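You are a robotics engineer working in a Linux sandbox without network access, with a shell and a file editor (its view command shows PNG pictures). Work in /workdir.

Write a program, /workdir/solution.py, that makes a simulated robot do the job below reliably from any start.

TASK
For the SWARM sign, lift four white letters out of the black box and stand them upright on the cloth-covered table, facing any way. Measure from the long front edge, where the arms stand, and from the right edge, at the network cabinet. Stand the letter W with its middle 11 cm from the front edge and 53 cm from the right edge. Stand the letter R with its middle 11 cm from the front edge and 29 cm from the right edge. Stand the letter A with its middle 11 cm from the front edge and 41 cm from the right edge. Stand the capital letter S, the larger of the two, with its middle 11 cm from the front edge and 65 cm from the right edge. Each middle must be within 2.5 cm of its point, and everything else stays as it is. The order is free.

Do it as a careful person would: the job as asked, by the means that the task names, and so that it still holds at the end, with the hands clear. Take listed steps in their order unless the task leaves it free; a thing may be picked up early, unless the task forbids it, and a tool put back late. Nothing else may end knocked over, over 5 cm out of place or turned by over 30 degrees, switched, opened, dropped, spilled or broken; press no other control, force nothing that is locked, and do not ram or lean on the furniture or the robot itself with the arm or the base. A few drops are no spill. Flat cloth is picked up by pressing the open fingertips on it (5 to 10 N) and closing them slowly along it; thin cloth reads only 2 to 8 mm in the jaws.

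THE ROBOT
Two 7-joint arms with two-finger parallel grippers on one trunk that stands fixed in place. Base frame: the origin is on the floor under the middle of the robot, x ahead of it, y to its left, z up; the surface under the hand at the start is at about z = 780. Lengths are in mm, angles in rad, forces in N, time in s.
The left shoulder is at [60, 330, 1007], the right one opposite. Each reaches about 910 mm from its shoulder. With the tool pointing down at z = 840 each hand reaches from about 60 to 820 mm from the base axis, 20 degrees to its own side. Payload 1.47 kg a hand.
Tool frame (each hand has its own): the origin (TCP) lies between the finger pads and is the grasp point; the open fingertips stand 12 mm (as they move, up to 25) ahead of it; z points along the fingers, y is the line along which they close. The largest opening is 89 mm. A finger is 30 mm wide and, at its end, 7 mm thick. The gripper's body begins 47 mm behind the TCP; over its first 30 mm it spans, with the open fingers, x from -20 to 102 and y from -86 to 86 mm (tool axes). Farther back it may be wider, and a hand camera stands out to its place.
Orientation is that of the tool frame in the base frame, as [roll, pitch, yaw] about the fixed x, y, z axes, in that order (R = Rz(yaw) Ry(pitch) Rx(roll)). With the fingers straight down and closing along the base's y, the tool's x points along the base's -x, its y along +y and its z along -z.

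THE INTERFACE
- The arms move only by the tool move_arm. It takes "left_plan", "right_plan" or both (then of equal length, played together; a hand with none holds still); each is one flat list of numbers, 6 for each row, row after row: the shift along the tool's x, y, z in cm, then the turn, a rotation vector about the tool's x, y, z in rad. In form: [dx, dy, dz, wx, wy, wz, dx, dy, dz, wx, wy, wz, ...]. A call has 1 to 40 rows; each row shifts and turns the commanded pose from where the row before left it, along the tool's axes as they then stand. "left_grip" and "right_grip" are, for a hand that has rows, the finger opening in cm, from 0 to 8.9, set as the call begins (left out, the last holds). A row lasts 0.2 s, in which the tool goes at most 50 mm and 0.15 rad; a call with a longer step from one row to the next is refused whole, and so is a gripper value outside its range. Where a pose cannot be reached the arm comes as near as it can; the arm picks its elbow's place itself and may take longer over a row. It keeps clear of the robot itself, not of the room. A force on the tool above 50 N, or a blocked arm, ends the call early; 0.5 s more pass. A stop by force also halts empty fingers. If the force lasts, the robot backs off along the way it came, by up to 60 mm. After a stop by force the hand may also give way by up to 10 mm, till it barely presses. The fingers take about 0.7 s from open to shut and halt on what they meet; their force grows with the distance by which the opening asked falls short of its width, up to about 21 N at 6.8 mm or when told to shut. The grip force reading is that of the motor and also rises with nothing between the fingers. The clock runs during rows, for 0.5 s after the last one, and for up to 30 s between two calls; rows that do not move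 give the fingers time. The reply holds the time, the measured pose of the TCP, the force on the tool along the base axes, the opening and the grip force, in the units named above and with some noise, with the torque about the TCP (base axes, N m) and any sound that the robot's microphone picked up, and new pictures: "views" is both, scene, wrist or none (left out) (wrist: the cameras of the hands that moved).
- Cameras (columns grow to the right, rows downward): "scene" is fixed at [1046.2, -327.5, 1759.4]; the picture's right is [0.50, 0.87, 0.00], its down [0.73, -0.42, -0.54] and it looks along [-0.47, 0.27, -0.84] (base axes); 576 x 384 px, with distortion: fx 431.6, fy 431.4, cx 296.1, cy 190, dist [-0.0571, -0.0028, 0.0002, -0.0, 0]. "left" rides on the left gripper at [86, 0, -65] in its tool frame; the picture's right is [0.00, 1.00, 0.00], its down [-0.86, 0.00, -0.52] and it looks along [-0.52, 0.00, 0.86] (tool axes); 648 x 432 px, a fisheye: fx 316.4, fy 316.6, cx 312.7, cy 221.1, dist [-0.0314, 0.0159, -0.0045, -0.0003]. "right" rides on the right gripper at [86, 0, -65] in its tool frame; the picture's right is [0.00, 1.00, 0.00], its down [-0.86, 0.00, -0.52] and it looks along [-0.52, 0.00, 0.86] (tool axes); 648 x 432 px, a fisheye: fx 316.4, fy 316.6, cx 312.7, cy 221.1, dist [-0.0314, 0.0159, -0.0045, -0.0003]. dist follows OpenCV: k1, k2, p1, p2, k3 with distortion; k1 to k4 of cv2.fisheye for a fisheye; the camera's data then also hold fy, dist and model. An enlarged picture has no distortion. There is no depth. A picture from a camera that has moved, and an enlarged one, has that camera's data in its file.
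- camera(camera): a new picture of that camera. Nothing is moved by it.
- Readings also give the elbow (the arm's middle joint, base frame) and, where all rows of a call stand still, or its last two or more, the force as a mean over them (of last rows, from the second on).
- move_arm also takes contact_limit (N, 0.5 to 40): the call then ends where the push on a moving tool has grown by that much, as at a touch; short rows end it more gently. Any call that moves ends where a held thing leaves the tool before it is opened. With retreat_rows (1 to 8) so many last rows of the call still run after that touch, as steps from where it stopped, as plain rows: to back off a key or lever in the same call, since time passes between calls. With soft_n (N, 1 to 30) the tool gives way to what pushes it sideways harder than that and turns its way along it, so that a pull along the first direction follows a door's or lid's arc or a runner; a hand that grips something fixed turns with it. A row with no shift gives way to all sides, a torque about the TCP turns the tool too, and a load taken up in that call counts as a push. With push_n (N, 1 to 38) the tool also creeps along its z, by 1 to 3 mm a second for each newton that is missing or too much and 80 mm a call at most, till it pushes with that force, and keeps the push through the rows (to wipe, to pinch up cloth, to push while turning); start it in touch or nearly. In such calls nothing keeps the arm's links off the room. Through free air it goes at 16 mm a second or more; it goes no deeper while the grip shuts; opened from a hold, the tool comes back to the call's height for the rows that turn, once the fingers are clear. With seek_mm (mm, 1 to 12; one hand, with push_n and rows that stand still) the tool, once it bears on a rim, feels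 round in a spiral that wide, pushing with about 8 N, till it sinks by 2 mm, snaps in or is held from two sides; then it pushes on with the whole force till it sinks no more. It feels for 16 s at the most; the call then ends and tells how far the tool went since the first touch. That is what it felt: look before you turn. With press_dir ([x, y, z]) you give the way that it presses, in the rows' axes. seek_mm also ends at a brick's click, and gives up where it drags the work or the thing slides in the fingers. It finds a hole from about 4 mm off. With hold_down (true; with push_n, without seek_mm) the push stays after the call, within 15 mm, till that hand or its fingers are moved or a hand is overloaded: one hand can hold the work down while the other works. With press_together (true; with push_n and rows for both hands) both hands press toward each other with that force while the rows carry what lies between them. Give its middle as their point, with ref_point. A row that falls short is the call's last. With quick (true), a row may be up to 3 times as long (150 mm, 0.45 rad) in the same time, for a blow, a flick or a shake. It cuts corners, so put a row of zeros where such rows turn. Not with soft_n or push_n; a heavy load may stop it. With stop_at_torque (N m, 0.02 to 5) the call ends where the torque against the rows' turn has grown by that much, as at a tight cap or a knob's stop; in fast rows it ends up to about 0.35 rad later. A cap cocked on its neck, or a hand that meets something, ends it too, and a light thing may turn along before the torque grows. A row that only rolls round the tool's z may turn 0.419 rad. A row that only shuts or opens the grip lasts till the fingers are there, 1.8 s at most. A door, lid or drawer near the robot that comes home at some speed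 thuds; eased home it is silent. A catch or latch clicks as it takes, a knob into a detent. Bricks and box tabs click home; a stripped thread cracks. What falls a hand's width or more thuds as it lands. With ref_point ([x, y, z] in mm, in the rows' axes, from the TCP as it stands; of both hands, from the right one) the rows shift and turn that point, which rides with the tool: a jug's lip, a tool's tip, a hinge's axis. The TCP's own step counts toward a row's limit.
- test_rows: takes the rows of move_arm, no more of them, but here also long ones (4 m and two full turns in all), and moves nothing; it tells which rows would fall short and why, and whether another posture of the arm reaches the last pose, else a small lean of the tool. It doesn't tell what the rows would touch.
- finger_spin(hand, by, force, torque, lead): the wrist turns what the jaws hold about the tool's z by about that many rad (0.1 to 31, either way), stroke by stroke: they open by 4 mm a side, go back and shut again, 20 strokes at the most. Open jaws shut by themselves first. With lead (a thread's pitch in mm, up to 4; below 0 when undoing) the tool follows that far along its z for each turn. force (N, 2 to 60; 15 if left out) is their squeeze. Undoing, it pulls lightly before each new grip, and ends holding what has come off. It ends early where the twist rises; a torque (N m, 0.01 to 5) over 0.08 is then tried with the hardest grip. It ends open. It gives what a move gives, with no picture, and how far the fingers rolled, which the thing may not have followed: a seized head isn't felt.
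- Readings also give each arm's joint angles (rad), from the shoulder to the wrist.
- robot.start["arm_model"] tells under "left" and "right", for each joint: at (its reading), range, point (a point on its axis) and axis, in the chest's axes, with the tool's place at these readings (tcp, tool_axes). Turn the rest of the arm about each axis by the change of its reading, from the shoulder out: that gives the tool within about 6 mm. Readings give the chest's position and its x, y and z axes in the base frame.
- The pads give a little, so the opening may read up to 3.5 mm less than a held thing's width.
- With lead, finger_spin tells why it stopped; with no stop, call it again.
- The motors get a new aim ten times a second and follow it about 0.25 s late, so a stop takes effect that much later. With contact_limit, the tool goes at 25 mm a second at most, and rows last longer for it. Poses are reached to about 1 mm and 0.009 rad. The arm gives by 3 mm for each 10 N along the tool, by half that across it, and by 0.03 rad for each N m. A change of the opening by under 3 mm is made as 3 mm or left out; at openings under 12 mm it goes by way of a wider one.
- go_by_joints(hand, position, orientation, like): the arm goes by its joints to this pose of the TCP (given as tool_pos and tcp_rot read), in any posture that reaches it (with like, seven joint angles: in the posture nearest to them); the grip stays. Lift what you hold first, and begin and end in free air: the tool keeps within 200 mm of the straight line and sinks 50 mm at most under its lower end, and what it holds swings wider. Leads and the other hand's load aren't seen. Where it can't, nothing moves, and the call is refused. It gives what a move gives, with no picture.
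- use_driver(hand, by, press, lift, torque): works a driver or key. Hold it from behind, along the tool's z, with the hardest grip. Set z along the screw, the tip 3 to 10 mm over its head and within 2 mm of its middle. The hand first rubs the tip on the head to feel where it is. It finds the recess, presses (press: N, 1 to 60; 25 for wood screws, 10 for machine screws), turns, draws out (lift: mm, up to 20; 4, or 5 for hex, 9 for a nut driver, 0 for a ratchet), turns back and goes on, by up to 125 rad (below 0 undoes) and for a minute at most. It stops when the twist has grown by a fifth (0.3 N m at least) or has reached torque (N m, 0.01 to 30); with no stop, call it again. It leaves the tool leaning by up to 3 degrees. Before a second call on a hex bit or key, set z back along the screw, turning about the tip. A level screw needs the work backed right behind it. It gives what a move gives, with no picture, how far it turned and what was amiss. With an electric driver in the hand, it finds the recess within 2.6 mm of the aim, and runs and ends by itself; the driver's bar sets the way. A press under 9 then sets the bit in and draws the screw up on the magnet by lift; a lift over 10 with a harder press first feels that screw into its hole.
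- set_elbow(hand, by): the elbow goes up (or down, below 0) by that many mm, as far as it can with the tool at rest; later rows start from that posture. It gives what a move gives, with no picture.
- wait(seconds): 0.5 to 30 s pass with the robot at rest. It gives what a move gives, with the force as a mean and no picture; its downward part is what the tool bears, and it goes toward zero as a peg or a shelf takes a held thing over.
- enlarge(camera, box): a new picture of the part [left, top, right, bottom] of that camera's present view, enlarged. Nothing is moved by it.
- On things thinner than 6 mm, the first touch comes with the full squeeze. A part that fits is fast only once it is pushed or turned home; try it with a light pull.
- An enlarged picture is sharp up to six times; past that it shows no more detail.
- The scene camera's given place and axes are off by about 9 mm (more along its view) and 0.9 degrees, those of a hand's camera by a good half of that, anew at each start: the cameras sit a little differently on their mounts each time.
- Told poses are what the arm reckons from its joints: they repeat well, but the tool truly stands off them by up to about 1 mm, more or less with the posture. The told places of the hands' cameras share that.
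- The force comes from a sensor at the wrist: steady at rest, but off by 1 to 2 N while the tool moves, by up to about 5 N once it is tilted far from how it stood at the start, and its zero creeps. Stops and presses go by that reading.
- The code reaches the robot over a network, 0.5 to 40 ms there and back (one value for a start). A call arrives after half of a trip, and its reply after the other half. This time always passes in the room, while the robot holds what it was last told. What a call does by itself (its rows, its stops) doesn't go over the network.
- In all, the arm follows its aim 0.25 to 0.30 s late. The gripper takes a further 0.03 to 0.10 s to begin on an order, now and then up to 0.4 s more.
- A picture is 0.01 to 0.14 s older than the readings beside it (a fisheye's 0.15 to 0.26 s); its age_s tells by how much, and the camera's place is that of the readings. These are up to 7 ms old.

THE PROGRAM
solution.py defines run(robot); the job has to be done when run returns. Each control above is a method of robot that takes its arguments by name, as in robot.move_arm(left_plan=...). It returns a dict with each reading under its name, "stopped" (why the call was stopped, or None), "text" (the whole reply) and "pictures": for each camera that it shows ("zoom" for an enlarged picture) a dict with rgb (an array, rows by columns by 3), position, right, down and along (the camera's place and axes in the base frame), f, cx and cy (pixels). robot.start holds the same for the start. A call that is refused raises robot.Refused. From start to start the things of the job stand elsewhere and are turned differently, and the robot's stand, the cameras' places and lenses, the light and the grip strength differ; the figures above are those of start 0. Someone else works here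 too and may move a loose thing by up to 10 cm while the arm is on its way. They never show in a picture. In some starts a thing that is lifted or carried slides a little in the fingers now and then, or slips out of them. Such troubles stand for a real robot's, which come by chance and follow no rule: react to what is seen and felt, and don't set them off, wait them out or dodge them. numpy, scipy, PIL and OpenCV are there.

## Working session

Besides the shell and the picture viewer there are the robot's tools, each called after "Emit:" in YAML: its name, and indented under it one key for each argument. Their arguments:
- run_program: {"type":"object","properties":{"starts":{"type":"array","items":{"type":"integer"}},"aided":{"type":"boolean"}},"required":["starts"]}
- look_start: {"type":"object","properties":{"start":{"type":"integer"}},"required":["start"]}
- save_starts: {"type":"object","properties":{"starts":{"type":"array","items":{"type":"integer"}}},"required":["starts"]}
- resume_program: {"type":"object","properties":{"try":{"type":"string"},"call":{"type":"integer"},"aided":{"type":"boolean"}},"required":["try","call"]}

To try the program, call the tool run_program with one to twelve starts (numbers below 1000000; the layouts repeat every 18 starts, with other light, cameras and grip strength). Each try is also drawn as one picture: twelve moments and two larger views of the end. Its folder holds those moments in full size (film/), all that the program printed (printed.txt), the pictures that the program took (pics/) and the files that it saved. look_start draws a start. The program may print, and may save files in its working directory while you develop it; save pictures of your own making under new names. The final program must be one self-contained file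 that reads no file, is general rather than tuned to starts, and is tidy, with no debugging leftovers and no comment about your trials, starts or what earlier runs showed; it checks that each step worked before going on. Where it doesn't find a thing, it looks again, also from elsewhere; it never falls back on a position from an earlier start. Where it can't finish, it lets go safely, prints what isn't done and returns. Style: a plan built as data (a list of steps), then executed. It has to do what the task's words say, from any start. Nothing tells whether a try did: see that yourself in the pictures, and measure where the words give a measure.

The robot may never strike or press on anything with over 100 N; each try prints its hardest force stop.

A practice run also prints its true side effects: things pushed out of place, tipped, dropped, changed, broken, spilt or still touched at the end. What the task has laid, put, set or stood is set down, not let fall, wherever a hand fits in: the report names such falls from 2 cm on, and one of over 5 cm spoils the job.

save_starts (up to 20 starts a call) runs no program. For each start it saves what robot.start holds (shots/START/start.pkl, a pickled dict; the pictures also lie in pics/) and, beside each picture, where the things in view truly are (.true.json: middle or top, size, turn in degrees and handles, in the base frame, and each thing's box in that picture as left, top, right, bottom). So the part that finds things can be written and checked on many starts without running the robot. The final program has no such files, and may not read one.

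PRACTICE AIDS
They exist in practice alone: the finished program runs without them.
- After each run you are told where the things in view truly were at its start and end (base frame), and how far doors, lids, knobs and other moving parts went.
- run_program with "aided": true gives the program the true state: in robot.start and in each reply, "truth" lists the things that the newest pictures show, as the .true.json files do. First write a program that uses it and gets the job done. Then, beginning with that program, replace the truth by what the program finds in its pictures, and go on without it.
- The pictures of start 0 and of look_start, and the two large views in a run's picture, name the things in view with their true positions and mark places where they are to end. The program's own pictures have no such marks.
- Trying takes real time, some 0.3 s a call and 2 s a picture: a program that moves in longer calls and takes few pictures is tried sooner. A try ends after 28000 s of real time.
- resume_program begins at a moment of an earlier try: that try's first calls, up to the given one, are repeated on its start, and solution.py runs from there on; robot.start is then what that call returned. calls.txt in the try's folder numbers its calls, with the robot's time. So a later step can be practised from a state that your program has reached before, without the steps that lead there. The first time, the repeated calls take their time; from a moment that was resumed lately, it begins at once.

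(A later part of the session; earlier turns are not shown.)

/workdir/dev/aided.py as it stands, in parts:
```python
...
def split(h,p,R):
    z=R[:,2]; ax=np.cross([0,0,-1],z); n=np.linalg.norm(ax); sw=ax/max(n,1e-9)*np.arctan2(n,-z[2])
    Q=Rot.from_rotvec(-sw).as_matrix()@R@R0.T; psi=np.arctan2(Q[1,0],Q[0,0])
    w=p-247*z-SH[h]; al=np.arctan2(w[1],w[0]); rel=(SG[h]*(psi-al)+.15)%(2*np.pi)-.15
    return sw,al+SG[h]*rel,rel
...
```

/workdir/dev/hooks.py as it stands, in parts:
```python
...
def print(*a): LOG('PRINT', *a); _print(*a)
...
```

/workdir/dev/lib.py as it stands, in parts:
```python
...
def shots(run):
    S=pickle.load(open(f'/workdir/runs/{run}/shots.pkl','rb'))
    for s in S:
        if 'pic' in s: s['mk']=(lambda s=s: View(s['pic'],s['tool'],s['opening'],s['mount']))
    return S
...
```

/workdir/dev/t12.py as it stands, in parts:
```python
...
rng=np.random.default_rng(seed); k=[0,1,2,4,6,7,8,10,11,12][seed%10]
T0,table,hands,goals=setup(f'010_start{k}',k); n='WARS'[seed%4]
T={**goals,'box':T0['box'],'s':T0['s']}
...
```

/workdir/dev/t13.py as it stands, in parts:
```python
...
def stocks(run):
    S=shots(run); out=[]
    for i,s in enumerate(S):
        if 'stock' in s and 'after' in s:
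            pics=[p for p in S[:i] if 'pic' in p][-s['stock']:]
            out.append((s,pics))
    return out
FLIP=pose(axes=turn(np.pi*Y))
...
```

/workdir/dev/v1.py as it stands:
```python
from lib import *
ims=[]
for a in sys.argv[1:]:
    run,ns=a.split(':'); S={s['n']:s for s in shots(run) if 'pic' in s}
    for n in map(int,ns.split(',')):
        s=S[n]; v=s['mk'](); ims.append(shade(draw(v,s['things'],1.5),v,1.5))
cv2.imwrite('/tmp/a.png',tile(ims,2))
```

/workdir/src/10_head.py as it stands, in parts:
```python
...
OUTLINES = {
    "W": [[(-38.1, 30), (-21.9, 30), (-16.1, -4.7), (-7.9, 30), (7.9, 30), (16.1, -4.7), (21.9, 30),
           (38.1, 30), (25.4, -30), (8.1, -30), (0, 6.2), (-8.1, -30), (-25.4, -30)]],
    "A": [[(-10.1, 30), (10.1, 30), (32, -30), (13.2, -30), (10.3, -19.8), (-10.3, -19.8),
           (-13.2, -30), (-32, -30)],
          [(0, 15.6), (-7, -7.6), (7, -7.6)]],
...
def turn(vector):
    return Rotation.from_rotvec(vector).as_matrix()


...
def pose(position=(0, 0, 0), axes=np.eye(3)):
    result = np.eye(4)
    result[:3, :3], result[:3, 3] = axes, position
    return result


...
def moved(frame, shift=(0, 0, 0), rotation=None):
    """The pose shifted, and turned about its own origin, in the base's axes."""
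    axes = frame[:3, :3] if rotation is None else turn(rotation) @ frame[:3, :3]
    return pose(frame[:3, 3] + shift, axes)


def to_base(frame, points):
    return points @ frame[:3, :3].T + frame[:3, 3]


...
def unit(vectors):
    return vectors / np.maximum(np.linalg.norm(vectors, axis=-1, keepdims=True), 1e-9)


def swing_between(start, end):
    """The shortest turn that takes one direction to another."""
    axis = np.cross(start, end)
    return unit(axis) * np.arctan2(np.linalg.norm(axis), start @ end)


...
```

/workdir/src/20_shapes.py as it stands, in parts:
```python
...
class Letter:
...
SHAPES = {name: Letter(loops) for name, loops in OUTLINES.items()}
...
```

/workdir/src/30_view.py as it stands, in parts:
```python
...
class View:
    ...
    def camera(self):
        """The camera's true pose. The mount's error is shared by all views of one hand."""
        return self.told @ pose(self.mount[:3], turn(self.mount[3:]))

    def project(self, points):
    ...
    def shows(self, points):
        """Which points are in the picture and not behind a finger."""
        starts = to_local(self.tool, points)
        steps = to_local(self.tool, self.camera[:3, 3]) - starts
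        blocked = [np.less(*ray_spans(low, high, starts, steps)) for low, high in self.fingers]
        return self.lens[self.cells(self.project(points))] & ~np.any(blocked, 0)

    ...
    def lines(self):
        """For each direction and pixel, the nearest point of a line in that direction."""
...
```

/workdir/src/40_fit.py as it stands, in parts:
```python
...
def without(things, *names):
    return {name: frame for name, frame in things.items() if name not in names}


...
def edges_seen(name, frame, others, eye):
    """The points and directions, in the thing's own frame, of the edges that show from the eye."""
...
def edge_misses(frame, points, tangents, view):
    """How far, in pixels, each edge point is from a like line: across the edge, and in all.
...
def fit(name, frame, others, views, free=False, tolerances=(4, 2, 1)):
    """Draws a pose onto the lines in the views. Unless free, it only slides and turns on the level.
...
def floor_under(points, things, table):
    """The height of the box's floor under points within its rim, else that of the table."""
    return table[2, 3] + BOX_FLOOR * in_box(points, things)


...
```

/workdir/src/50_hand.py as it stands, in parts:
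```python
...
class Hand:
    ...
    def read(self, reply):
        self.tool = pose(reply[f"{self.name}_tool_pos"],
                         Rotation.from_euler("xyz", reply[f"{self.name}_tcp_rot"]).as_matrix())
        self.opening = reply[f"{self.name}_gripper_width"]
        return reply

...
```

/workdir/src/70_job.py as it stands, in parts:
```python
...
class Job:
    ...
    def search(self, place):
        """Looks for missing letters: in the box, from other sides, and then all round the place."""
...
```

```bash
cd /workdir; awk '($1>=397 && $1<=398)' runs/011_start11/log.txt | cut -c1-190; for k in 10 0; do echo == $k; grep -v '   \. ' runs/011_start$k/log.txt | sed -n '/forced/,$p' | grep -v "confirm.*False\|stock" | sed 's/at box\[[^]]*\]//; s/[WARSs]\[ *-\?[01]\.[0-9]* *-\?[01]\.[0-9]* *-\?0\.[0-9]* *\]\( \|$\)//g' | cut -c1-170; done
```

```text
397 753 [1303]   . go l [ 727.   192.8 1004.7] o 87.5 F [-0.5, 0.0, -0.2] j [ 0.2  0.8  0.1  0.9 -0.   1.4  0.2]  
398 754 [1305]   . mo l [726.  193.  939.8] o 53.5 F [0.1, -0.1, -1.0] j [0.2 1.1 0.  0.4 0.  1.7 0.2]  
398 754 [1305] PRINT Looking again: the left hand did not get there: it fell short.
== 10
118 223 [421] PRINT forced S 6 [562.2 270.2 964.5]
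120 225 [425] PRINT Looking again: forced.
130 244 [468]     S[ 2.2 -1.2  1.3]
138 271 [530]     S[ 2.2 -1.2  1.3] 
138 271 [532] MOVE S left d34 w40 o54 r7.0 lean3->5 st245 [365.3 267.  827.4] -> [423.9 234.3 810. ] up [0. 0. 1.]
150 312 [582] PRINT Looking again: the left hand did not get there: stopped in row 10 (left hand): the held thing left the tool; the commanded pose is now the measured on
160 327 [608]     S[0.3 1.3 0.7]up[ 0.5 -0.   0.9]
168 346 [637]     S[0.  1.5 1.3]up[ 0.5 -0.   0.9]
168 346 [685] MOVE S left d11.5 w40 o49 r4.5 lean0->0 st337 [431.7 182.8 856.8] -> [432.2 189.5 813.3] up [ 0.5 -0.   0.9]
185 398 [839] MOVE S left d11.5 w40 o54 r5.1 lean0->0 st339 [434.5 183.2 856.8] -> [437.9 189.3 813.3] up [ 0.5 -0.   0.9]
203 448 [955] MOVE S left d11.5 w40 o49 r4.5 lean5->5 st329 [438.8 183.  856.5] -> [441.1 188.9 813.3] up [ 0.5 -0.   0.9]
213 490 [991] PRINT Looking again: the fingers did not close on S.
224 507 [1015]     S[0.2 0.1 0.5]up[ 1.  -0.  -0.1]
224 507 [1058] MOVE S left d34 w40 o54 r7.0 lean17->17 st292 [448.1 185.5 821.6] -> [444.1 274.2 805.5] up [ 1.   0.  -0.1]
242 568 [1128] MOVE S left d34 w40 o54 r7.0 lean26->69 st258 [438.4 268.5 822.3] -> [423.9 234.3 810. ] up [0. 0. 1.]
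261 608 [1189] MOVE R left d6.5 w40 o54 r3.0 lean0->0 st485 [599.4 302.3 899.4] -> [626.4 288.1 852. ] up [0. 0. 1.]
279 638 [1219] MOVE R left d34 w40 o54 r7.0 lean0->0 st506 [627.5 291.6 871.9] -> [ 422.5 -125.7  810. ] up [0. 0. 1.]
308 691 [1304]     
318 729 [1337]     
326 748 [1356]     
327 755 [1361] PRINT All four letters stand on their places.
327 755 [1361] table [ 311.3 -415.2  780. ] [array([-0.1,  0.4,  6.8,  0.4, -0. , -0.1]), array([ 0.2,  0.3,  3.8, -0.2,  0.6, -0.3])]
== 0
137 262 [487] PRINT forced S -28 [647.1 135.1 965.3]
139 265 [490] PRINT Looking again: forced.
149 280 [519]     S[ 0.  -0.3  0. ]up[-0. -1.  0.] 
149 280 [525] MOVE R left d6.5 w40 o54 r3.0 lean0->0 st559 [647.9 141.8 899.4] -> [676.9 138.9 852. ] up [ 0. -0.  1.]
166 307 [564] MOVE R left d34 w40 o54 r7.0 lean0->0 st580 [677.  142.3 871.9] -> [ 473.9 -226.1  810. ] up [0. 0. 1.]
185 338 [636] MOVE S left d34 w60 o74 r6.8 lean9->9 st559 [677.7  81.4 851.1] -> [492. 254. 800.] up [ 0. -1.  0.]
204 386 [703] MOVE S left d34 w49 o63 r6.5 lean26->64 st272 [480.  266.  813.8] -> [472.5 133.9 810. ] up [0. 0. 1.]
224 433 [773] MOVE s left d11.5 w40 o54 r7.0 lean15->15 st575 [717.3  76.7 876.9] -> [723.1  78.  843.6] up [ 0. -0.  1.]
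242 461 [820] MOVE s left d11.5 w40 o54 r7.0 lean15->15 st572 [713.   77.1 876.9] -> [718.8  78.6 843.6] up [ 0. -0.  1.]
260 485 [858] MOVE s left d11.5 w40 o54 r7.0 lean15->15 st567 [708.5  78.2 876.9] -> [714.3  79.6 843.6] up [ 0. -0.  1.]
278 509 [900] MOVE s left d11.5 w40 o54 r7.0 lean15->15 st564 [704.6  79.3 876.9] -> [710.4  80.7 843.6] up [ 0. -0.  1.]
296 534 [938] MOVE s left d11.5 w40 o54 r7.0 lean15->15 st562 [703.2  80.  876.9] -> [709.   81.4 843.6] up [ 0. -0.  1.]
314 559 [976] MOVE s left d11.5 w40 o54 r7.0 lean15->15 st560 [700.7  80.8 876.9] -> [706.4  82.4 843.6] up [ 0. -0.  1.]
332 586 [1011] MOVE s left d11.5 w40 o54 r7.0 lean15->15 st558 [698.3  81.5 876.9] -> [704.   83.  843.6] up [ 0. -0.  1.]
350 612 [1043] MOVE s left d11.5 w40 o54 r7.0 lean15->15 st555 [695.5  82.1 876.9] -> [701.2  83.7 843.6] up [ 0. -0.  1.]
368 638 [1078] MOVE s left d11.5 w40 o54 r7.0 lean10->10 st575 [695.8  83.1 877.5] -> [698.4  84.7 843.6] up [ 0. -0.  1.]
386 664 [1105] PRINT Looking again: s is not where it was expected.
397 682 [1125]     
406 704 [1148]     A[0.2 2.2 0. ]
415 726 [1171]     A[0.2 2.2 0. ] 
423 744 [1194]     A[0.2 2.2 0. ] 
424 752 [1201] PRINT All four letters stand on their places.
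424 752 [1201] table [ 365.1 -516.5  780. ] [array([-0.6, -3.6,  1.9, -0.2, -0.5, -0.1]), array([-1.7,  1.5, -0.9,  0.1, -0.3,  0.2])]
```

View /workdir/runs/011_start10/film.png

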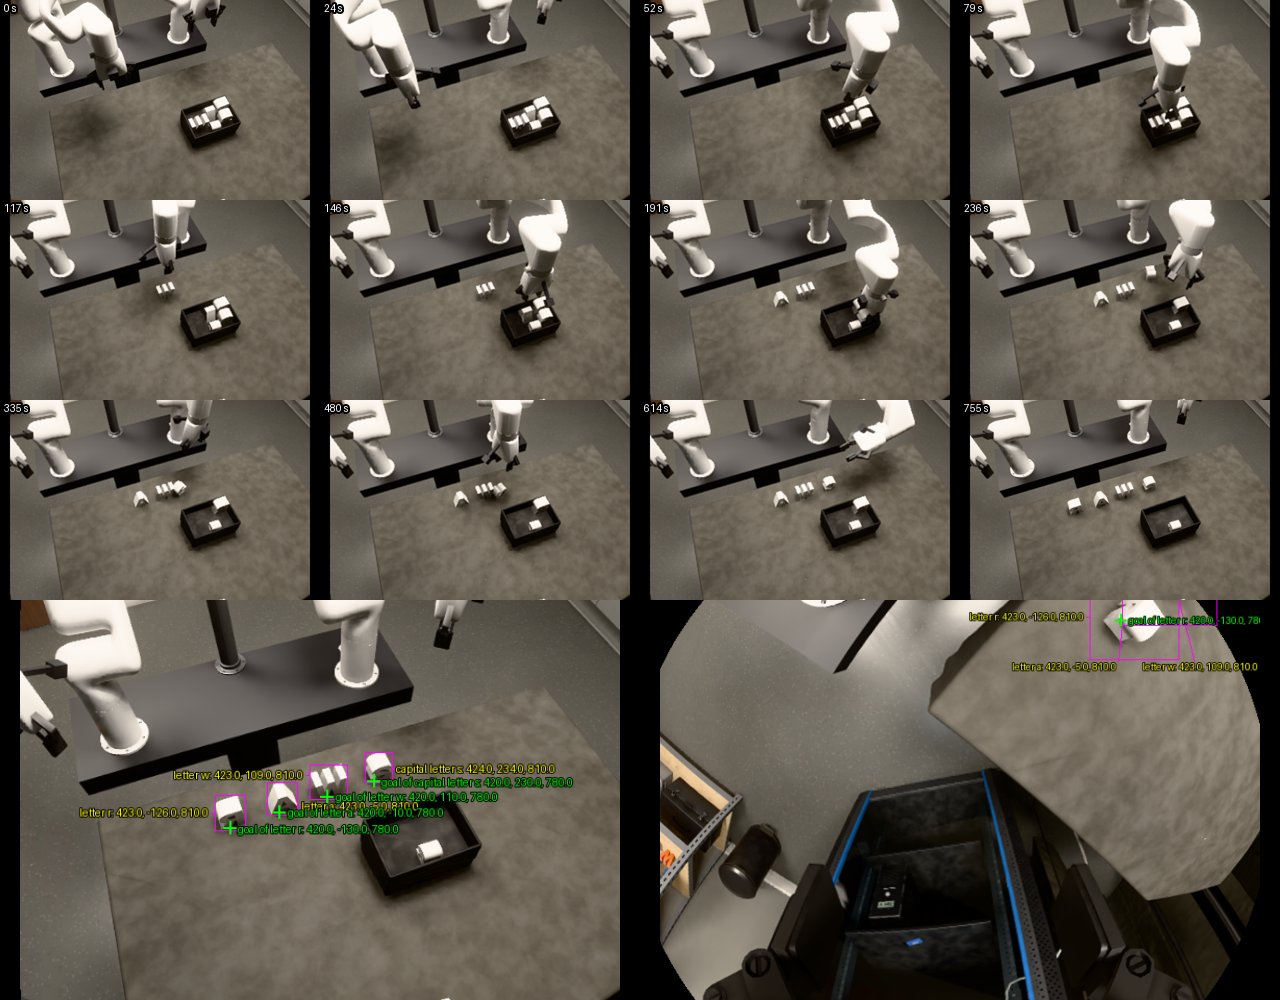

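```bash
cd /workdir; python - <<'EOF'
import re,glob,numpy as np
vec=lambda s:[float(x) for x in s.split()]
out=[]
for f in sorted(glob.glob('runs/01[01]_*/log.txt'))+glob.glob('runs/009*/log.txt'):
    L=open(f).read().split('\n'); o=[]
    for i,l in enumerate(L):
        if 'MOVE' in l and ' d34' in l and 'w40' in l:
            for j in range(i+1,len(L)):
                if 'MOVE' in L[j] or 'PRINT' in L[j]: break
                if 'lim' in L[j] and 'stopped' in L[j] and 'lim' not in L[j+1]:
                    z=vec(re.search(r'mo . \[(.*?)\]',L[j]).group(1))[2]
                    if abs(z-829.9)>2.5 and re.search(r'lean\d+->\d ',l) and '810.' in l: o.append(round(z-829.9,1))
        if 'left the tool' in l and 'PRINT' not in l:
            p=[re.search(r'mo . \[(.*?)\]',L[k]) for k in (i-1,i)]
            o.append('slip '+'>'.join(str(np.array(vec(q.group(1))).round()) for q in p if q)+' t'+str(int(l.split()[1])-int(L[i-1].split()[1])))
    if o: print(f[5:-8],o)
EOF
cd dev; python - <<'EOF'
from lib import *
for r in [s for s in shots('011_start0') if 'stock' in s][:2]: print(r['after']['s'][:3].round(2).tolist())
EOF
```

```text
010_start10 [4.6]
010_start11 [18.1, 5.5]
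010_start12 [5.4]
010_start5 [14.1, 6.8, 'slip [ 424. -224.  960.]>[ 424. -225.  873.] t1']
010_start7 [8.4, 'slip [569. -52. 959.]>[493.  38. 959.] t6', 14.1]
010_start8 [3.7, 13.8, 6.6, 25.5]
010_start9 [34.8, 'slip [472.  12. 867.]>[472.  12. 865.] t1', 'slip [ 660. -201.  960.]>[ 472. -108.  959.] t3', 4.8]
011_start10 [7.5, 'slip [366. 267. 962.]>[418. 239. 960.] t3']
011_start11 [4.5, 'slip [453. 261. 833.]>[452. 260. 951.] t2', 'slip [405. 304. 952.]>[472. 181. 951.] t2']
011_start14 [22.2]
011_start15 ['slip [ 474. -172.  960.]>[ 474. -173.  868.] t1']
011_start7 [26.9, 'slip [574.  59. 875.]>[574.  60. 958.] t1', 8.4]
009_start16 [5.3, 'slip [670. -93. 959.]>[ 451. -208.  959.] t3', 6.3, 23.9]
[[1.0, 0.03, -0.0, 726.0], [-0.03, 1.0, 0.0, 76.17], [0.0, -0.0, 1.0, 843.6]]
[[1.0, 0.03, 0.0, 725.54], [-0.03, 1.0, 0.0, 76.34], [-0.0, -0.0, 1.0, 843.6]]
```

```bash
cd /workdir/dev; python - <<'EOF'
from lib import *
for r in [s for s in shots('011_start0') if 'stock' in s][2:5]: print(r['n'],r['after']['s'][:3].round(2).tolist())
EOF
grep -v '   \. ' ../runs/011_start0/log.txt | awk '$1>=149 && $1<=242' | cut -c1-220;  grep -v '   \. ' ../runs/011_start2/log.txt | sed -n '/forced/,$p' | grep -v "confirm.*False\|stock" | sed 's/at box\[[^]]*\]//; s/[WARSs]\[ *-\?[01]\.[0-9]* *-\?[01]\.[0-9]* *-\?0\.[0-9]* *\]\( \|$\)//g' | cut -c1-150 | grep -v " [WARS] right"
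```

```text
149 [[-1.0, -0.04, 0.0, 726.7], [0.04, -1.0, -0.0, 76.31], [0.0, -0.0, 1.0, 843.6]]
397 [[1.0, -0.01, 0.0, 699.51], [0.01, 1.0, 0.0, 84.64], [0.0, -0.0, 1.0, 843.6]]
406 [[1.0, -0.01, 0.0, 699.51], [0.01, 1.0, 0.0, 84.64], [0.0, -0.0, 1.0, 843.6]]
149 280 [519] stock [690.   70.7 862. ] [{'R': (0.7), 's': (0.66)}, {'R': (0.7), 's': (0.69)}, {'S': (0.77), 'R': (0.71), 's': (0.74)}]
149 280 [519]    at box[690.   70.6 780. ] A[-0.2  0.2  0. ] W[-0.  -0.3  0. ] S[ 0.  -0.3  0. ]up[-0. -1.  0.] R[-0.1  0.3  0. ] s[-0.3  0.3 -0.4]
149 280 [525] MOVE R left d6.5 w40 o54 r3.0 lean0->0 st559 [647.9 141.8 899.4] -> [676.9 138.9 852. ] up [ 0. -0.  1.]
153 292 [537] confirm R [-0.2 -0.7] 0.8 0.83 [(0.28), (0.28)] False
157 296 [543] confirm R [0.  0.2] 0.2 0.8 [(0.31), (0.27), (0.17)] False
166 307 [560] confirm R [ 0.1 -0.1] 0.1 0.83 [(0.43), (0.25)] False
166 307 [564] MOVE R left d34 w40 o54 r7.0 lean0->0 st580 [677.  142.3 871.9] -> [ 473.9 -226.1  810. ] up [0. 0. 1.]
171 314 [571] confirm R [ 0. -0.] 0.1 0.83 [(0.27), (0.36)] False
175 320 [579] confirm R [0.2 0.1] 0.3 0.77 [(0.4), (0.44)] False
185 338 [612] confirm R [0.5 0.2] 0.6 0.88 [(0.32), (0.48)] False
185 338 [636] MOVE S left d34 w60 o74 r6.8 lean9->9 st559 [677.7  81.4 851.1] -> [492. 254. 800.] up [ 0. -1.  0.]
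190 362 [657] confirm S [-0.  -1.6] 2.3 0.69 [] False
194 368 [665] confirm S [0.2 0. ] 0.4 0.71 [] False
204 386 [695] confirm S [ 0.  -0.1] 0.2 0.84 [] False
204 386 [703] MOVE S left d34 w49 o63 r6.5 lean26->64 st272 [480.  266.  813.8] -> [472.5 133.9 810. ] up [0. 0. 1.]
209 403 [725] confirm S [ 0.1 -0.7] 1.0 0.84 [] False
213 409 [734] confirm S [ 0.5 -0.1] 0.9 0.83 [(0.6)] False
224 433 [767] confirm S [ 0.2 -0.9] 1.0 0.87 [] False
224 433 [773] MOVE s left d11.5 w40 o54 r7.0 lean15->15 st575 [717.3  76.7 876.9] -> [723.1  78.  843.6] up [ 0. -0.  1.]
229 446 [787] confirm s [-0.3 -0.5] 0.9 0.69 [(0.47)] False
233 451 [794] confirm s [-0.3 -0.2] 0.5 0.59 [(0.4)] False
242 461 [809] confirm s [-0.6 -1. ] 2.3 0.51 [(0.4), (0.35)] False
242 461 [820] MOVE s left d11.5 w40 o54 r7.0 lean15->15 st572 [713.   77.1 876.9] -> [718.8  78.6 843.6] up [ 0. -0.  1.]
44 93 [124] PRINT forced W -26 [ 594.5 -133.9  964.8]
46 96 [127] PRINT Looking again: forced.
56 114 [365]     W[-0.2  1.1  0.1]up[1.  0.  0.2] s[0.1 0.9 0.6]up[-0.7  0.  -0.7]
293 517 [1023] MOVE s right d34 w40 o54 r7.0 lean1->40 st577 [ 668.7 -112.7  858.4] -> [484.  253.  798.5] up [-1.   0.  -0.1]
312 563 [1082] MOVE s left d16 w40 o54 r4.2 lean43->50 st495 [496.3 264.5 820.7] -> [ 675.5 -114.2  843.6] up [-0. -0.  1.]
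318 586 [1097] confirm s [7.6 4.8] 12.1 0.49 [(0.53), (0.53)] True
318 586 [1097] PRINT Looking again: s is not where it was expected.
329 605 [1119]     s[ 0.4 -1.7  0.4]up[ 1.  -0.  -0.1]
329 605 [1145] MOVE s left d25 w42 o56 r6.5 lean26->64 st256 [474.7 254.6 820.4] -> [524. 213. 800.] up [0. 1. 0.]
348 668 [1221] MOVE s left d34 w37 o51 r6.6 lean34->56 st551 [532.1 205.6 815.8] -> [524.  293.  801.6] up [0. 0. 1.]
357 692 [1241] PRINT Looking again: s is not where it was expected.
368 710 [1260]     s[ 1.2 -1.2  0. ]up[0. 1. 0.] S[ 1.  -2.3  0. ]
368 710 [1271] MOVE s left d34 w37 o51 r6.6 lean34->56 st550 [531.5 204.5 815.8] -> [524.  293.  801.6] up [0. 0. 1.]
376 738 [1293] PRINT Looking again: s is not where it was expected.
387 756 [1312]     s[ 1.1 -1.3  0. ]up[-0.  1.  0.] S[ 1.1 -2.3  0. ]
387 756 [1332] MOVE s left d34 w37 o51 r6.6 lean34->56 st549 [531.4 204.4 815.8] -> [484.  413.  801.6] up [0. 0. 1.]
395 784 [1353] PRINT Looking again: s is not where it was expected.
406 801 [1375]     s[ 1.2 -1.3  0. ]up[-0.  1.  0.] S[ 1.2 -2.4  0. ]
406 801 [1385] MOVE s left d16 w35 o49 r4.5 lean43->47 st603 [547.4 188.6 821. ] -> [524.  293.  801.6] up [0. 0. 1.]
424 841 [1419] MOVE s left d34 w40 o54 r6.4 lean21->21 st337 [519.5 287.7 813. ] -> [ 675.5 -114.2  843.6] up [-0. -0.  1.]
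454 897 [1476]     S[ 1.2 -2.4  0. ] 
464 919 [1495]     
473 939 [1514]     
474 947 [1518] PRINT All four letters stand on their places.
474 947 [1518] table [ 314. -517.  780.] [array([ 1.4,  4.1, -3.7, -0.3,  0. ,  0.1]), array([-2.9, -1.8,  5.1,  0.2,  0.1, -0.2])]
```

```bash
cd /workdir; grep confirm runs/011_start2/log.txt | awk '$1>=348 && $1<=424' | cut -c1-150; cd dev; rm -f /tmp/a.png; python v1.py 011_start2:353,357 011_start3:171,175
```

```text
348 668 [1212] confirm s [ 0.7 -0.2] 1.0 0.78 [] False
353 686 [1235] confirm s [-0.6 -1.3] 3.0 0.83 [] False
357 692 [1241] confirm s [ 0.1 -4.8] 17.0 0.7 [(0.43), (0.72), (0.62)] False
372 732 [1288] confirm s [-1.1  0.4] 1.7 0.83 [] False
376 738 [1293] confirm s [ 0.9 -4.8] 15.7 0.72 [(0.72), (0.61), (0.6)] False
391 778 [1346] confirm s [-0.6 -0.2] 0.8 0.81 [] False
395 784 [1353] confirm s [-0.  -4.2] 15.3 0.73 [(0.72), (0.54), (0.61)] False
410 822 [1399] confirm s [-1.2  0.8] 3.0 0.7 [(0.65), (0.63), (0.4)] False
414 826 [1404] confirm s [0. 0.] 1.0 0.8 [(0.58), (0.53)] False
424 841 [1418] confirm s [-1.4 -2.2] 2.8 0.81 [] False
```

View /tmp/a.png

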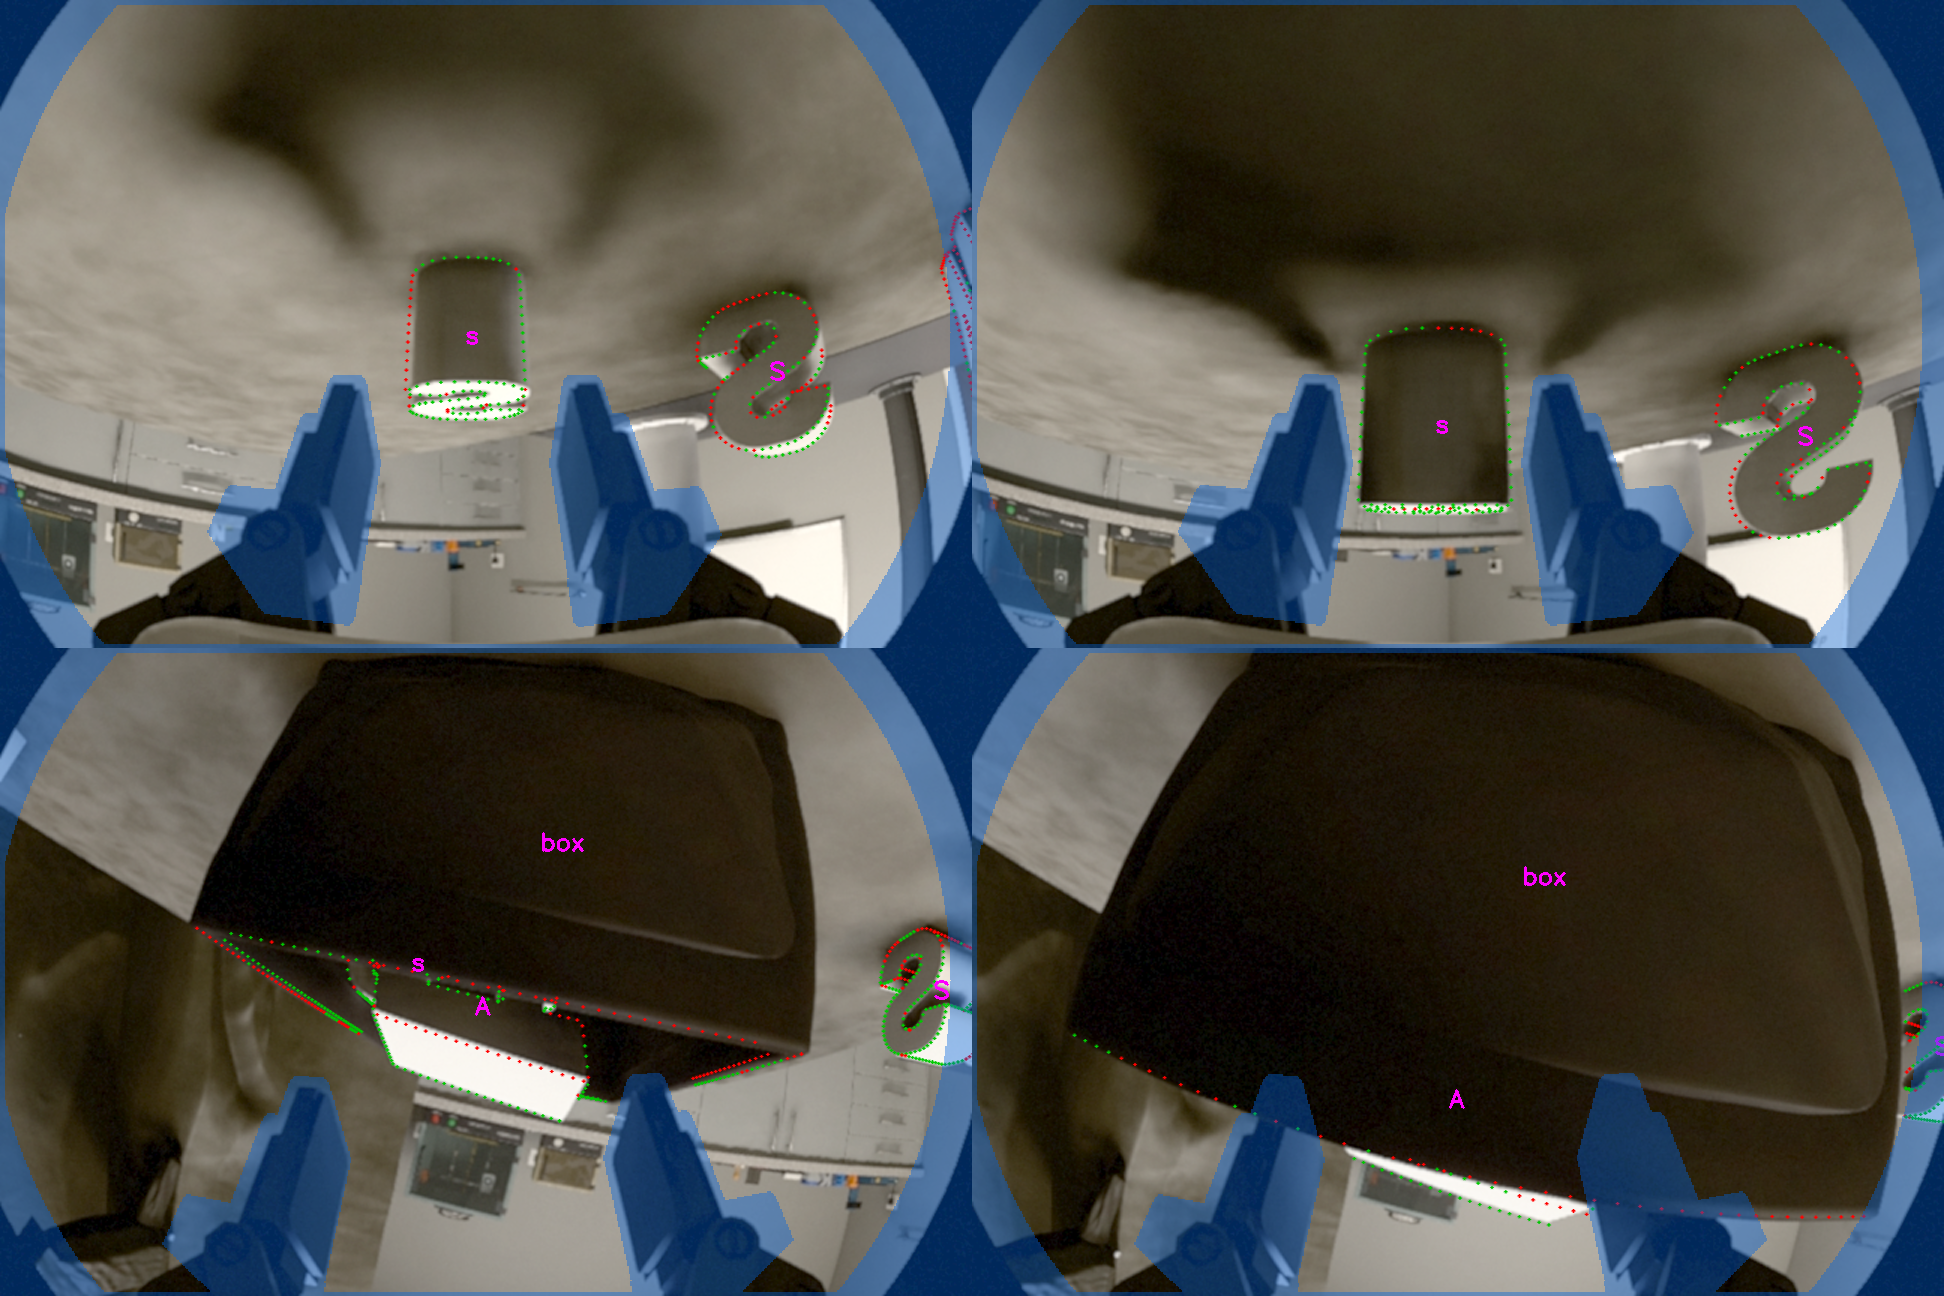

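```bash
cd /workdir/dev; cat > t14.py <<'EOF'
from t13 import *
for run in sys.argv[1:]:
    for rec,pics in stocks(run):
        V=None
        for nm in 'Ss':
            f=rec['after'].get(nm); t=pics[-1]['truth'].get(nm,{})
            if f is None or np.abs(f[:2,3]-rec['centre'][:2]).max()>120 or 30<t.get('tilt',0)<150: continue
            if nm=='s' and t.get('tilt')==0 and rec['n']>150: continue
            V=V or [p['mk']() for p in pics]; o=without(rec['after'],nm); r=[]
            g=moved(f,0,swing_between(f[:3,2]*np.sign(f[2,2]),Z)); g=g if g[2,2]>0 else g@FLIP
            lev=g.copy(); lev[2,3]=floor_under(g[:3,3],o,rec['table'])+SHAPES[nm].half_size[2]
            out=f"lev {fit(nm,lev,o,V,tolerances=(3,2,1))[1]:.3f} {fit(nm,lev@FLIP,o,V,tolerances=(3,2,1))[1]:.3f} |"
            for a in (0,.27,-.27,np.pi,np.pi+.27,np.pi-.27):
                h,sc=fit(nm,g@pose(axes=turn(a*Y)),o,V,free=True,tolerances=(6,3,2,1)); out+=f" t{np.degrees(np.arccos(h[2,2])):.0f}:{sc:.3f}"
            print(run[4:],rec['n'],nm,'true',t.get('tilt'),out,flush=True)
EOF
python t14.py 011_start7 011_start11 > /tmp/o1 & python t14.py 011_start3 011_start13 011_start15 > /tmp/o2; wait; cat /tmp/o1 /tmp/o2
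```

```text
start7 33 S true 0 lev 0.761 0.660 | t4:0.777 t13:0.708 t1:0.768 t171:0.724 t166:0.697 t171:0.725
start7 33 s true 0 lev 0.698 0.670 | t3:0.729 t3:0.730 t3:0.729 t177:0.704 t176:0.702 t178:0.695
start7 57 S true 0 lev 0.739 0.677 | t1:0.748 t1:0.748 t1:0.748 t172:0.692 t177:0.658 t172:0.692
start7 57 s true 0 lev 0.758 0.754 | t3:0.760 t2:0.760 t4:0.760 t179:0.755 t179:0.755 t179:0.754
start7 65 S true 0 lev 0.751 0.722 | t2:0.769 t2:0.769 t2:0.767 t178:0.724 t172:0.702 t171:0.707
start7 65 s true 0 lev 0.744 0.697 | t1:0.747 t1:0.750 t1:0.756 t178:0.694 t177:0.701 t177:0.692
start7 238 S true 15 lev 0.664 0.633 | t15:0.779 t15:0.779 t5:0.689 t168:0.712 t161:0.743 t178:0.638
start11 33 S true 0 lev 0.813 0.750 | t1:0.823 t1:0.823 t1:0.823 t172:0.749 t177:0.757 t172:0.750
start11 33 s true 0 lev 0.709 0.612 | t3:0.737 t3:0.737 t3:0.737 t174:0.677 t174:0.688 t176:0.643
start11 130 s true 15 lev 0.664 0.680 | t4:0.701 t6:0.698 t14:0.741 t175:0.719 t166:0.675 t159:0.711
start11 138 s true 15 lev 0.621 0.680 | t14:0.753 t14:0.622 t16:0.752 t180:0.678 t169:0.666 t158:0.720
start11 234 S true 180 lev 0.707 0.786 | t5:0.737 t14:0.690 t4:0.671 t179:0.789 t179:0.789 t179:0.789
start11 242 S true 180 lev 0.712 0.783 | t5:0.749 t5:0.749 t4:0.752 t179:0.792 t179:0.792 t179:0.791
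start11 264 S true 180 lev 0.686 0.812 | t2:0.716 t2:0.715 t3:0.714 t180:0.809 t180:0.809 t180:0.810
start11 396 s true 15 lev 0.654 0.679 | t12:0.741 t18:0.770 t7:0.645 t171:0.746 t153:0.737 t171:0.709
start11 409 s true 15 lev 0.628 0.696 | t11:0.719 t18:0.766 t11:0.604 t171:0.737 t153:0.723 t170:0.710
start11 447 S true 180 lev 0.692 0.755 | t3:0.746 t4:0.731 t3:0.746 t179:0.760 t178:0.759 t178:0.759
start11 455 s true 15 lev 0.634 0.659 | t14:0.758 t18:0.626 t16:0.759 t175:0.692 t169:0.685 t158:0.724
start11 483 s true 15 lev 0.625 0.670 | t12:0.715 t16:0.742 t1:0.636 t176:0.685 t168:0.739 t175:0.683
start11 498 s true 15 lev 0.636 0.653 | t13:0.730 t11:0.700 t16:0.745 t167:0.725 t176:0.663 t167:0.725
start11 544 s true 15 lev 0.592 0.636 | t11:0.744 t11:0.744 t6:0.590 t169:0.656 t164:0.683 t175:0.644
start3 33 S true 0 lev 0.750 0.697 | t2:0.743 t1:0.741 t3:0.746 t172:0.675 t174:0.689 t172:0.676
start3 33 s true 0 lev 0.649 0.573 | t2:0.677 t1:0.678 t2:0.682 t172:0.632 t172:0.630 t175:0.603
start3 93 S true 0 lev 0.733 0.678 | t2:0.753 t1:0.750 t1:0.748 t173:0.695 t178:0.669 t169:0.680
start3 93 s true 21 lev 0.500 0.530 | t12:0.620 t24:0.694 t12:0.533 t167:0.636 t149:0.662 t161:0.551
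start3 186 s true 21 lev 0.527 0.558 | t15:0.643 t23:0.706 t13:0.591 t166:0.638 t150:0.694 t160:0.579
start3 268 s true 15 lev 0.628 0.661 | t1:0.670 t18:0.747 t10:0.635 t172:0.709 t154:0.753 t168:0.666
start3 378 S true 0 lev 0.754 0.683 | t1:0.767 t1:0.767 t1:0.767 t174:0.712 t177:0.671 t174:0.712
start3 386 s true 180 lev 0.678 0.709 | t2:0.744 t2:0.744 t2:0.744 t177:0.732 t177:0.732 t178:0.726
start13 33 S true 0 lev 0.827 0.732 | t2:0.839 t2:0.838 t2:0.839 t172:0.758 t176:0.713 t171:0.758
start13 33 s true 0 lev 0.794 0.723 | t2:0.801 t2:0.801 t2:0.794 t175:0.768 t175:0.768 t175:0.763
start13 93 S true 0 lev 0.764 0.673 | t2:0.795 t2:0.794 t2:0.796 t172:0.729 t167:0.674 t172:0.729
start13 93 s true 0 lev 0.779 0.726 | t1:0.776 t1:0.781 t1:0.776 t176:0.732 t175:0.739 t177:0.727
start13 226 S true 0 lev 0.776 0.680 | t1:0.785 t1:0.785 t0:0.785 t175:0.736 t180:0.698 t175:0.736
start15 33 S true 0 lev 0.777 0.714 | t2:0.783 t1:0.786 t2:0.783 t171:0.725 t171:0.692 t171:0.725
start15 33 s true 0 lev 0.684 0.630 | t3:0.722 t3:0.721 t3:0.722 t176:0.663 t175:0.674 t176:0.662
start15 101 S true 0 lev 0.796 0.730 | t0:0.798 t0:0.798 t1:0.781 t173:0.732 t179:0.727 t171:0.720
start15 101 s true 0 lev 0.723 0.661 | t1:0.730 t1:0.730 t1:0.730 t176:0.679 t176:0.676 t172:0.637
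start15 248 S true 0 lev 0.771 0.684 | t0:0.776 t0:0.775 t0:0.776 t174:0.708 t180:0.683 t174:0.708
```

```bash
cd /workdir/dev; cat > t15.py <<'EOF'
# refine the S / s outline from pictures of upright letters
from t13 import *
nm=sys.argv[1]; sets=[]
for run in [f'010_start{k}' for k in (0,1,2,4,6,8,10,11,12)]+['011_start13','011_start14','011_start1']:
    R=stocks(run)
    rec,pics=[(r,p) for r,p in R if nm in r['after'] and np.abs(r['after'][nm][:2,3]-r['centre'][:2]).max()<120][-1]
    f=rec['after'][nm]; t=pics[-1]['truth'][nm]
    if t['tilt']>0: continue
    f=pose(f[:3,3],turn(Z*np.radians(t['yaw'])))
    V=[p['mk']() for p in pics]
    for v in V: v.lines; v.__dict__['lines']=v.lines.astype(np.float16).astype(np.float32) if 0 else v.lines
    sets.append([f,without(rec['after'],nm),V])
    if len(sets)>=9: break
loop=np.array(OUTLINES[nm][0],float); N=len(loop)
for it in range(5):
    SHAPES[nm]=Letter([loop]); H=np.zeros((2*N,2*N)); g=np.zeros(2*N); scs=[]
    nxt=np.roll(loop,-1,0); seg=nxt-loop; nrm=unit(np.cross(np.insert(seg,1,0,1),Y))
    for st in sets:
        f,o,V=st; f,sc=fit(nm,f,o,V,tolerances=(2,1)); st[0]=f
        scs.append((sc,fit(nm,f@FLIP,o,V,free=True,tolerances=(4,2,1))[1],np.degrees(np.arccos(fit(nm,f,o,V,free=True,tolerances=(2,1))[0][2,2]))))
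        for v in V:
            p,t=edges_seen(nm,f,o,v.camera[:3,3]); m=v.shows(to_base(f,p))&(np.abs(t[:,1])<.5); p,t=p[m],t[m]
            if not len(p): continue
            ac,tot,n=edge_misses(f,p,t,v)
            q=p[:,None,::2]-loop; u=np.clip((q*seg).sum(2)/(seg**2).sum(1),0,1); k=np.linalg.norm(q-u[...,None]*seg,axis=2).argmin(1); u=u[np.arange(len(k)),k]
            s=((v.project(to_base(f,p+nrm[k]))-v.project(to_base(f,p)))*n).sum(1); w=1/(1+(tot/1.2)**2)**2
            J=np.zeros((len(p),N,2)); J[np.arange(len(p)),k]+=(s*(1-u))[:,None]*nrm[k][:,::2]; J[np.arange(len(p)),(k+1)%N]+=(s*u)[:,None]*nrm[k][:,::2]; J=J.reshape(len(p),-1)
            H+=J.T@(J*w[:,None]); g+=J.T@(w*ac)
    D=np.kron(np.eye(N)-np.roll(np.eye(N),1,1),np.eye(2))
    d=np.linalg.solve(H+3*np.eye(2*N)+3*D.T@D,g).reshape(N,2); print(it,np.mean(scs,0).round(3).tolist(),np.min([a-b for a,b,c in scs]).round(3),np.abs(d).max().round(2),loop.min(0),loop.max(0),flush=True)
    loop=loop+d
    h=SHAPES[nm].half_size[2]; hh=30 if nm=='S' else 21.6
    loop[:,1]=np.clip(loop[:,1],-hh,hh); loop[:,0]-=(loop[:,0].max()+loop[:,0].min())/2
print(loop.round(1).tolist()); np.save(f'/tmp/loop_{nm}.npy',loop)
EOF
timeout 560 python t15.py S > /tmp/o1 2>&1; timeout 400 python t15.py s > /tmp/o2 2>&1;  cat /tmp/o1 /tmp/o2
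```

```text
0 [0.783, 0.73, 1.061] 0.029 0.54 [-26.5 -30. ] [26.5 30. ]
1 [0.785, 0.755, 0.741] 0.014 0.45 [-26.14 -29.47] [26.14 30.  ]
2 [0.781, 0.769, 0.578] -0.003 0.36 [-25.83 -29.02] [25.83 30.  ]
3 [0.777, 0.777, 0.56] -0.018 0.3 [-25.59 -28.67] [25.59 30.  ]
4 [0.771, 0.78, 0.879] -0.025 0.24 [-25.38 -28.4 ] [25.38 30.  ]
[[8.7, 12.8], [7.6, 16.6], [2.9, 19.1], [-4.1, 19.0], [-7.3, 17.3], [-8.2, 13.8], [-6.7, 10.2], [-2.7, 7.5], [8.9, 3.0], [16.4, 0.8], [22.1, -2.0], [24.7, -7.2], [25.2, -12.8], [24.0, -18.6], [20.0, -23.5], [14.5, -27.1], [7.6, -28.2], [-6.7, -28.1], [-11.5, -28.2], [-16.5, -26.3], [-21.0, -22.1], [-23.7, -17.0], [-25.2, -12.8], [-8.9, -11.7], [-7.8, -16.2], [-2.5, -19.2], [4.8, -19.1], [8.3, -16.6], [9.4, -13.1], [8.1, -9.5], [4.2, -7.0], [-8.2, -2.7], [-15.8, -0.3], [-20.5, 3.1], [-22.9, 8.0], [-23.7, 13.2], [-23.4, 18.5], [-20.7, 23.1], [-15.9, 27.2], [-10.1, 29.9], [-3.4, 30.0], [7.0, 30.0], [12.2, 29.2], [17.4, 26.3], [21.3, 22.6], [23.4, 17.8], [24.5, 13.9]]
0 [0.753, 0.722, 1.66] -0.002 0.43 [-19.08 -21.6 ] [19.08 21.6 ]
1 [0.754, 0.734, 1.467] -0.005 0.41 [-18.88 -21.23] [18.88 21.6 ]
2 [0.754, 0.74, 1.784] -0.006 0.43 [-18.71 -20.87] [18.71 21.6 ]
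3 [0.754, 0.745, 1.904] -0.006 0.4 [-18.61 -20.53] [18.61 21.6 ]
4 [0.754, 0.746, 2.044] -0.008 0.39 [-18.52 -20.2 ] [18.52 21.6 ]
[[6.5, 9.2], [5.5, 11.8], [2.2, 13.8], [-2.7, 13.8], [-5.2, 12.3], [-5.9, 9.8], [-4.8, 6.9], [-2.1, 4.7], [6.2, 1.5], [11.3, -0.5], [15.3, -2.7], [18.0, -5.7], [18.4, -9.2], [17.1, -13.2], [14.3, -16.5], [10.4, -18.7], [5.5, -19.6], [-4.6, -19.9], [-7.9, -19.8], [-11.2, -18.1], [-14.5, -15.0], [-17.2, -11.7], [-18.4, -8.2], [-6.4, -8.3], [-5.6, -12.3], [-1.7, -15.2], [3.9, -15.0], [6.9, -12.8], [7.6, -9.8], [6.3, -6.8], [3.4, -4.8], [-5.6, -1.8], [-11.0, 0.1], [-14.3, 2.3], [-16.1, 5.7], [-16.5, 9.3], [-15.9, 13.0], [-14.4, 16.6], [-11.2, 19.6], [-7.0, 21.6], [-2.2, 21.6], [5.3, 21.6], [9.0, 21.2], [12.8, 19.1], [15.4, 16.3], [17.3, 12.9], [18.3, 10.3]]
```

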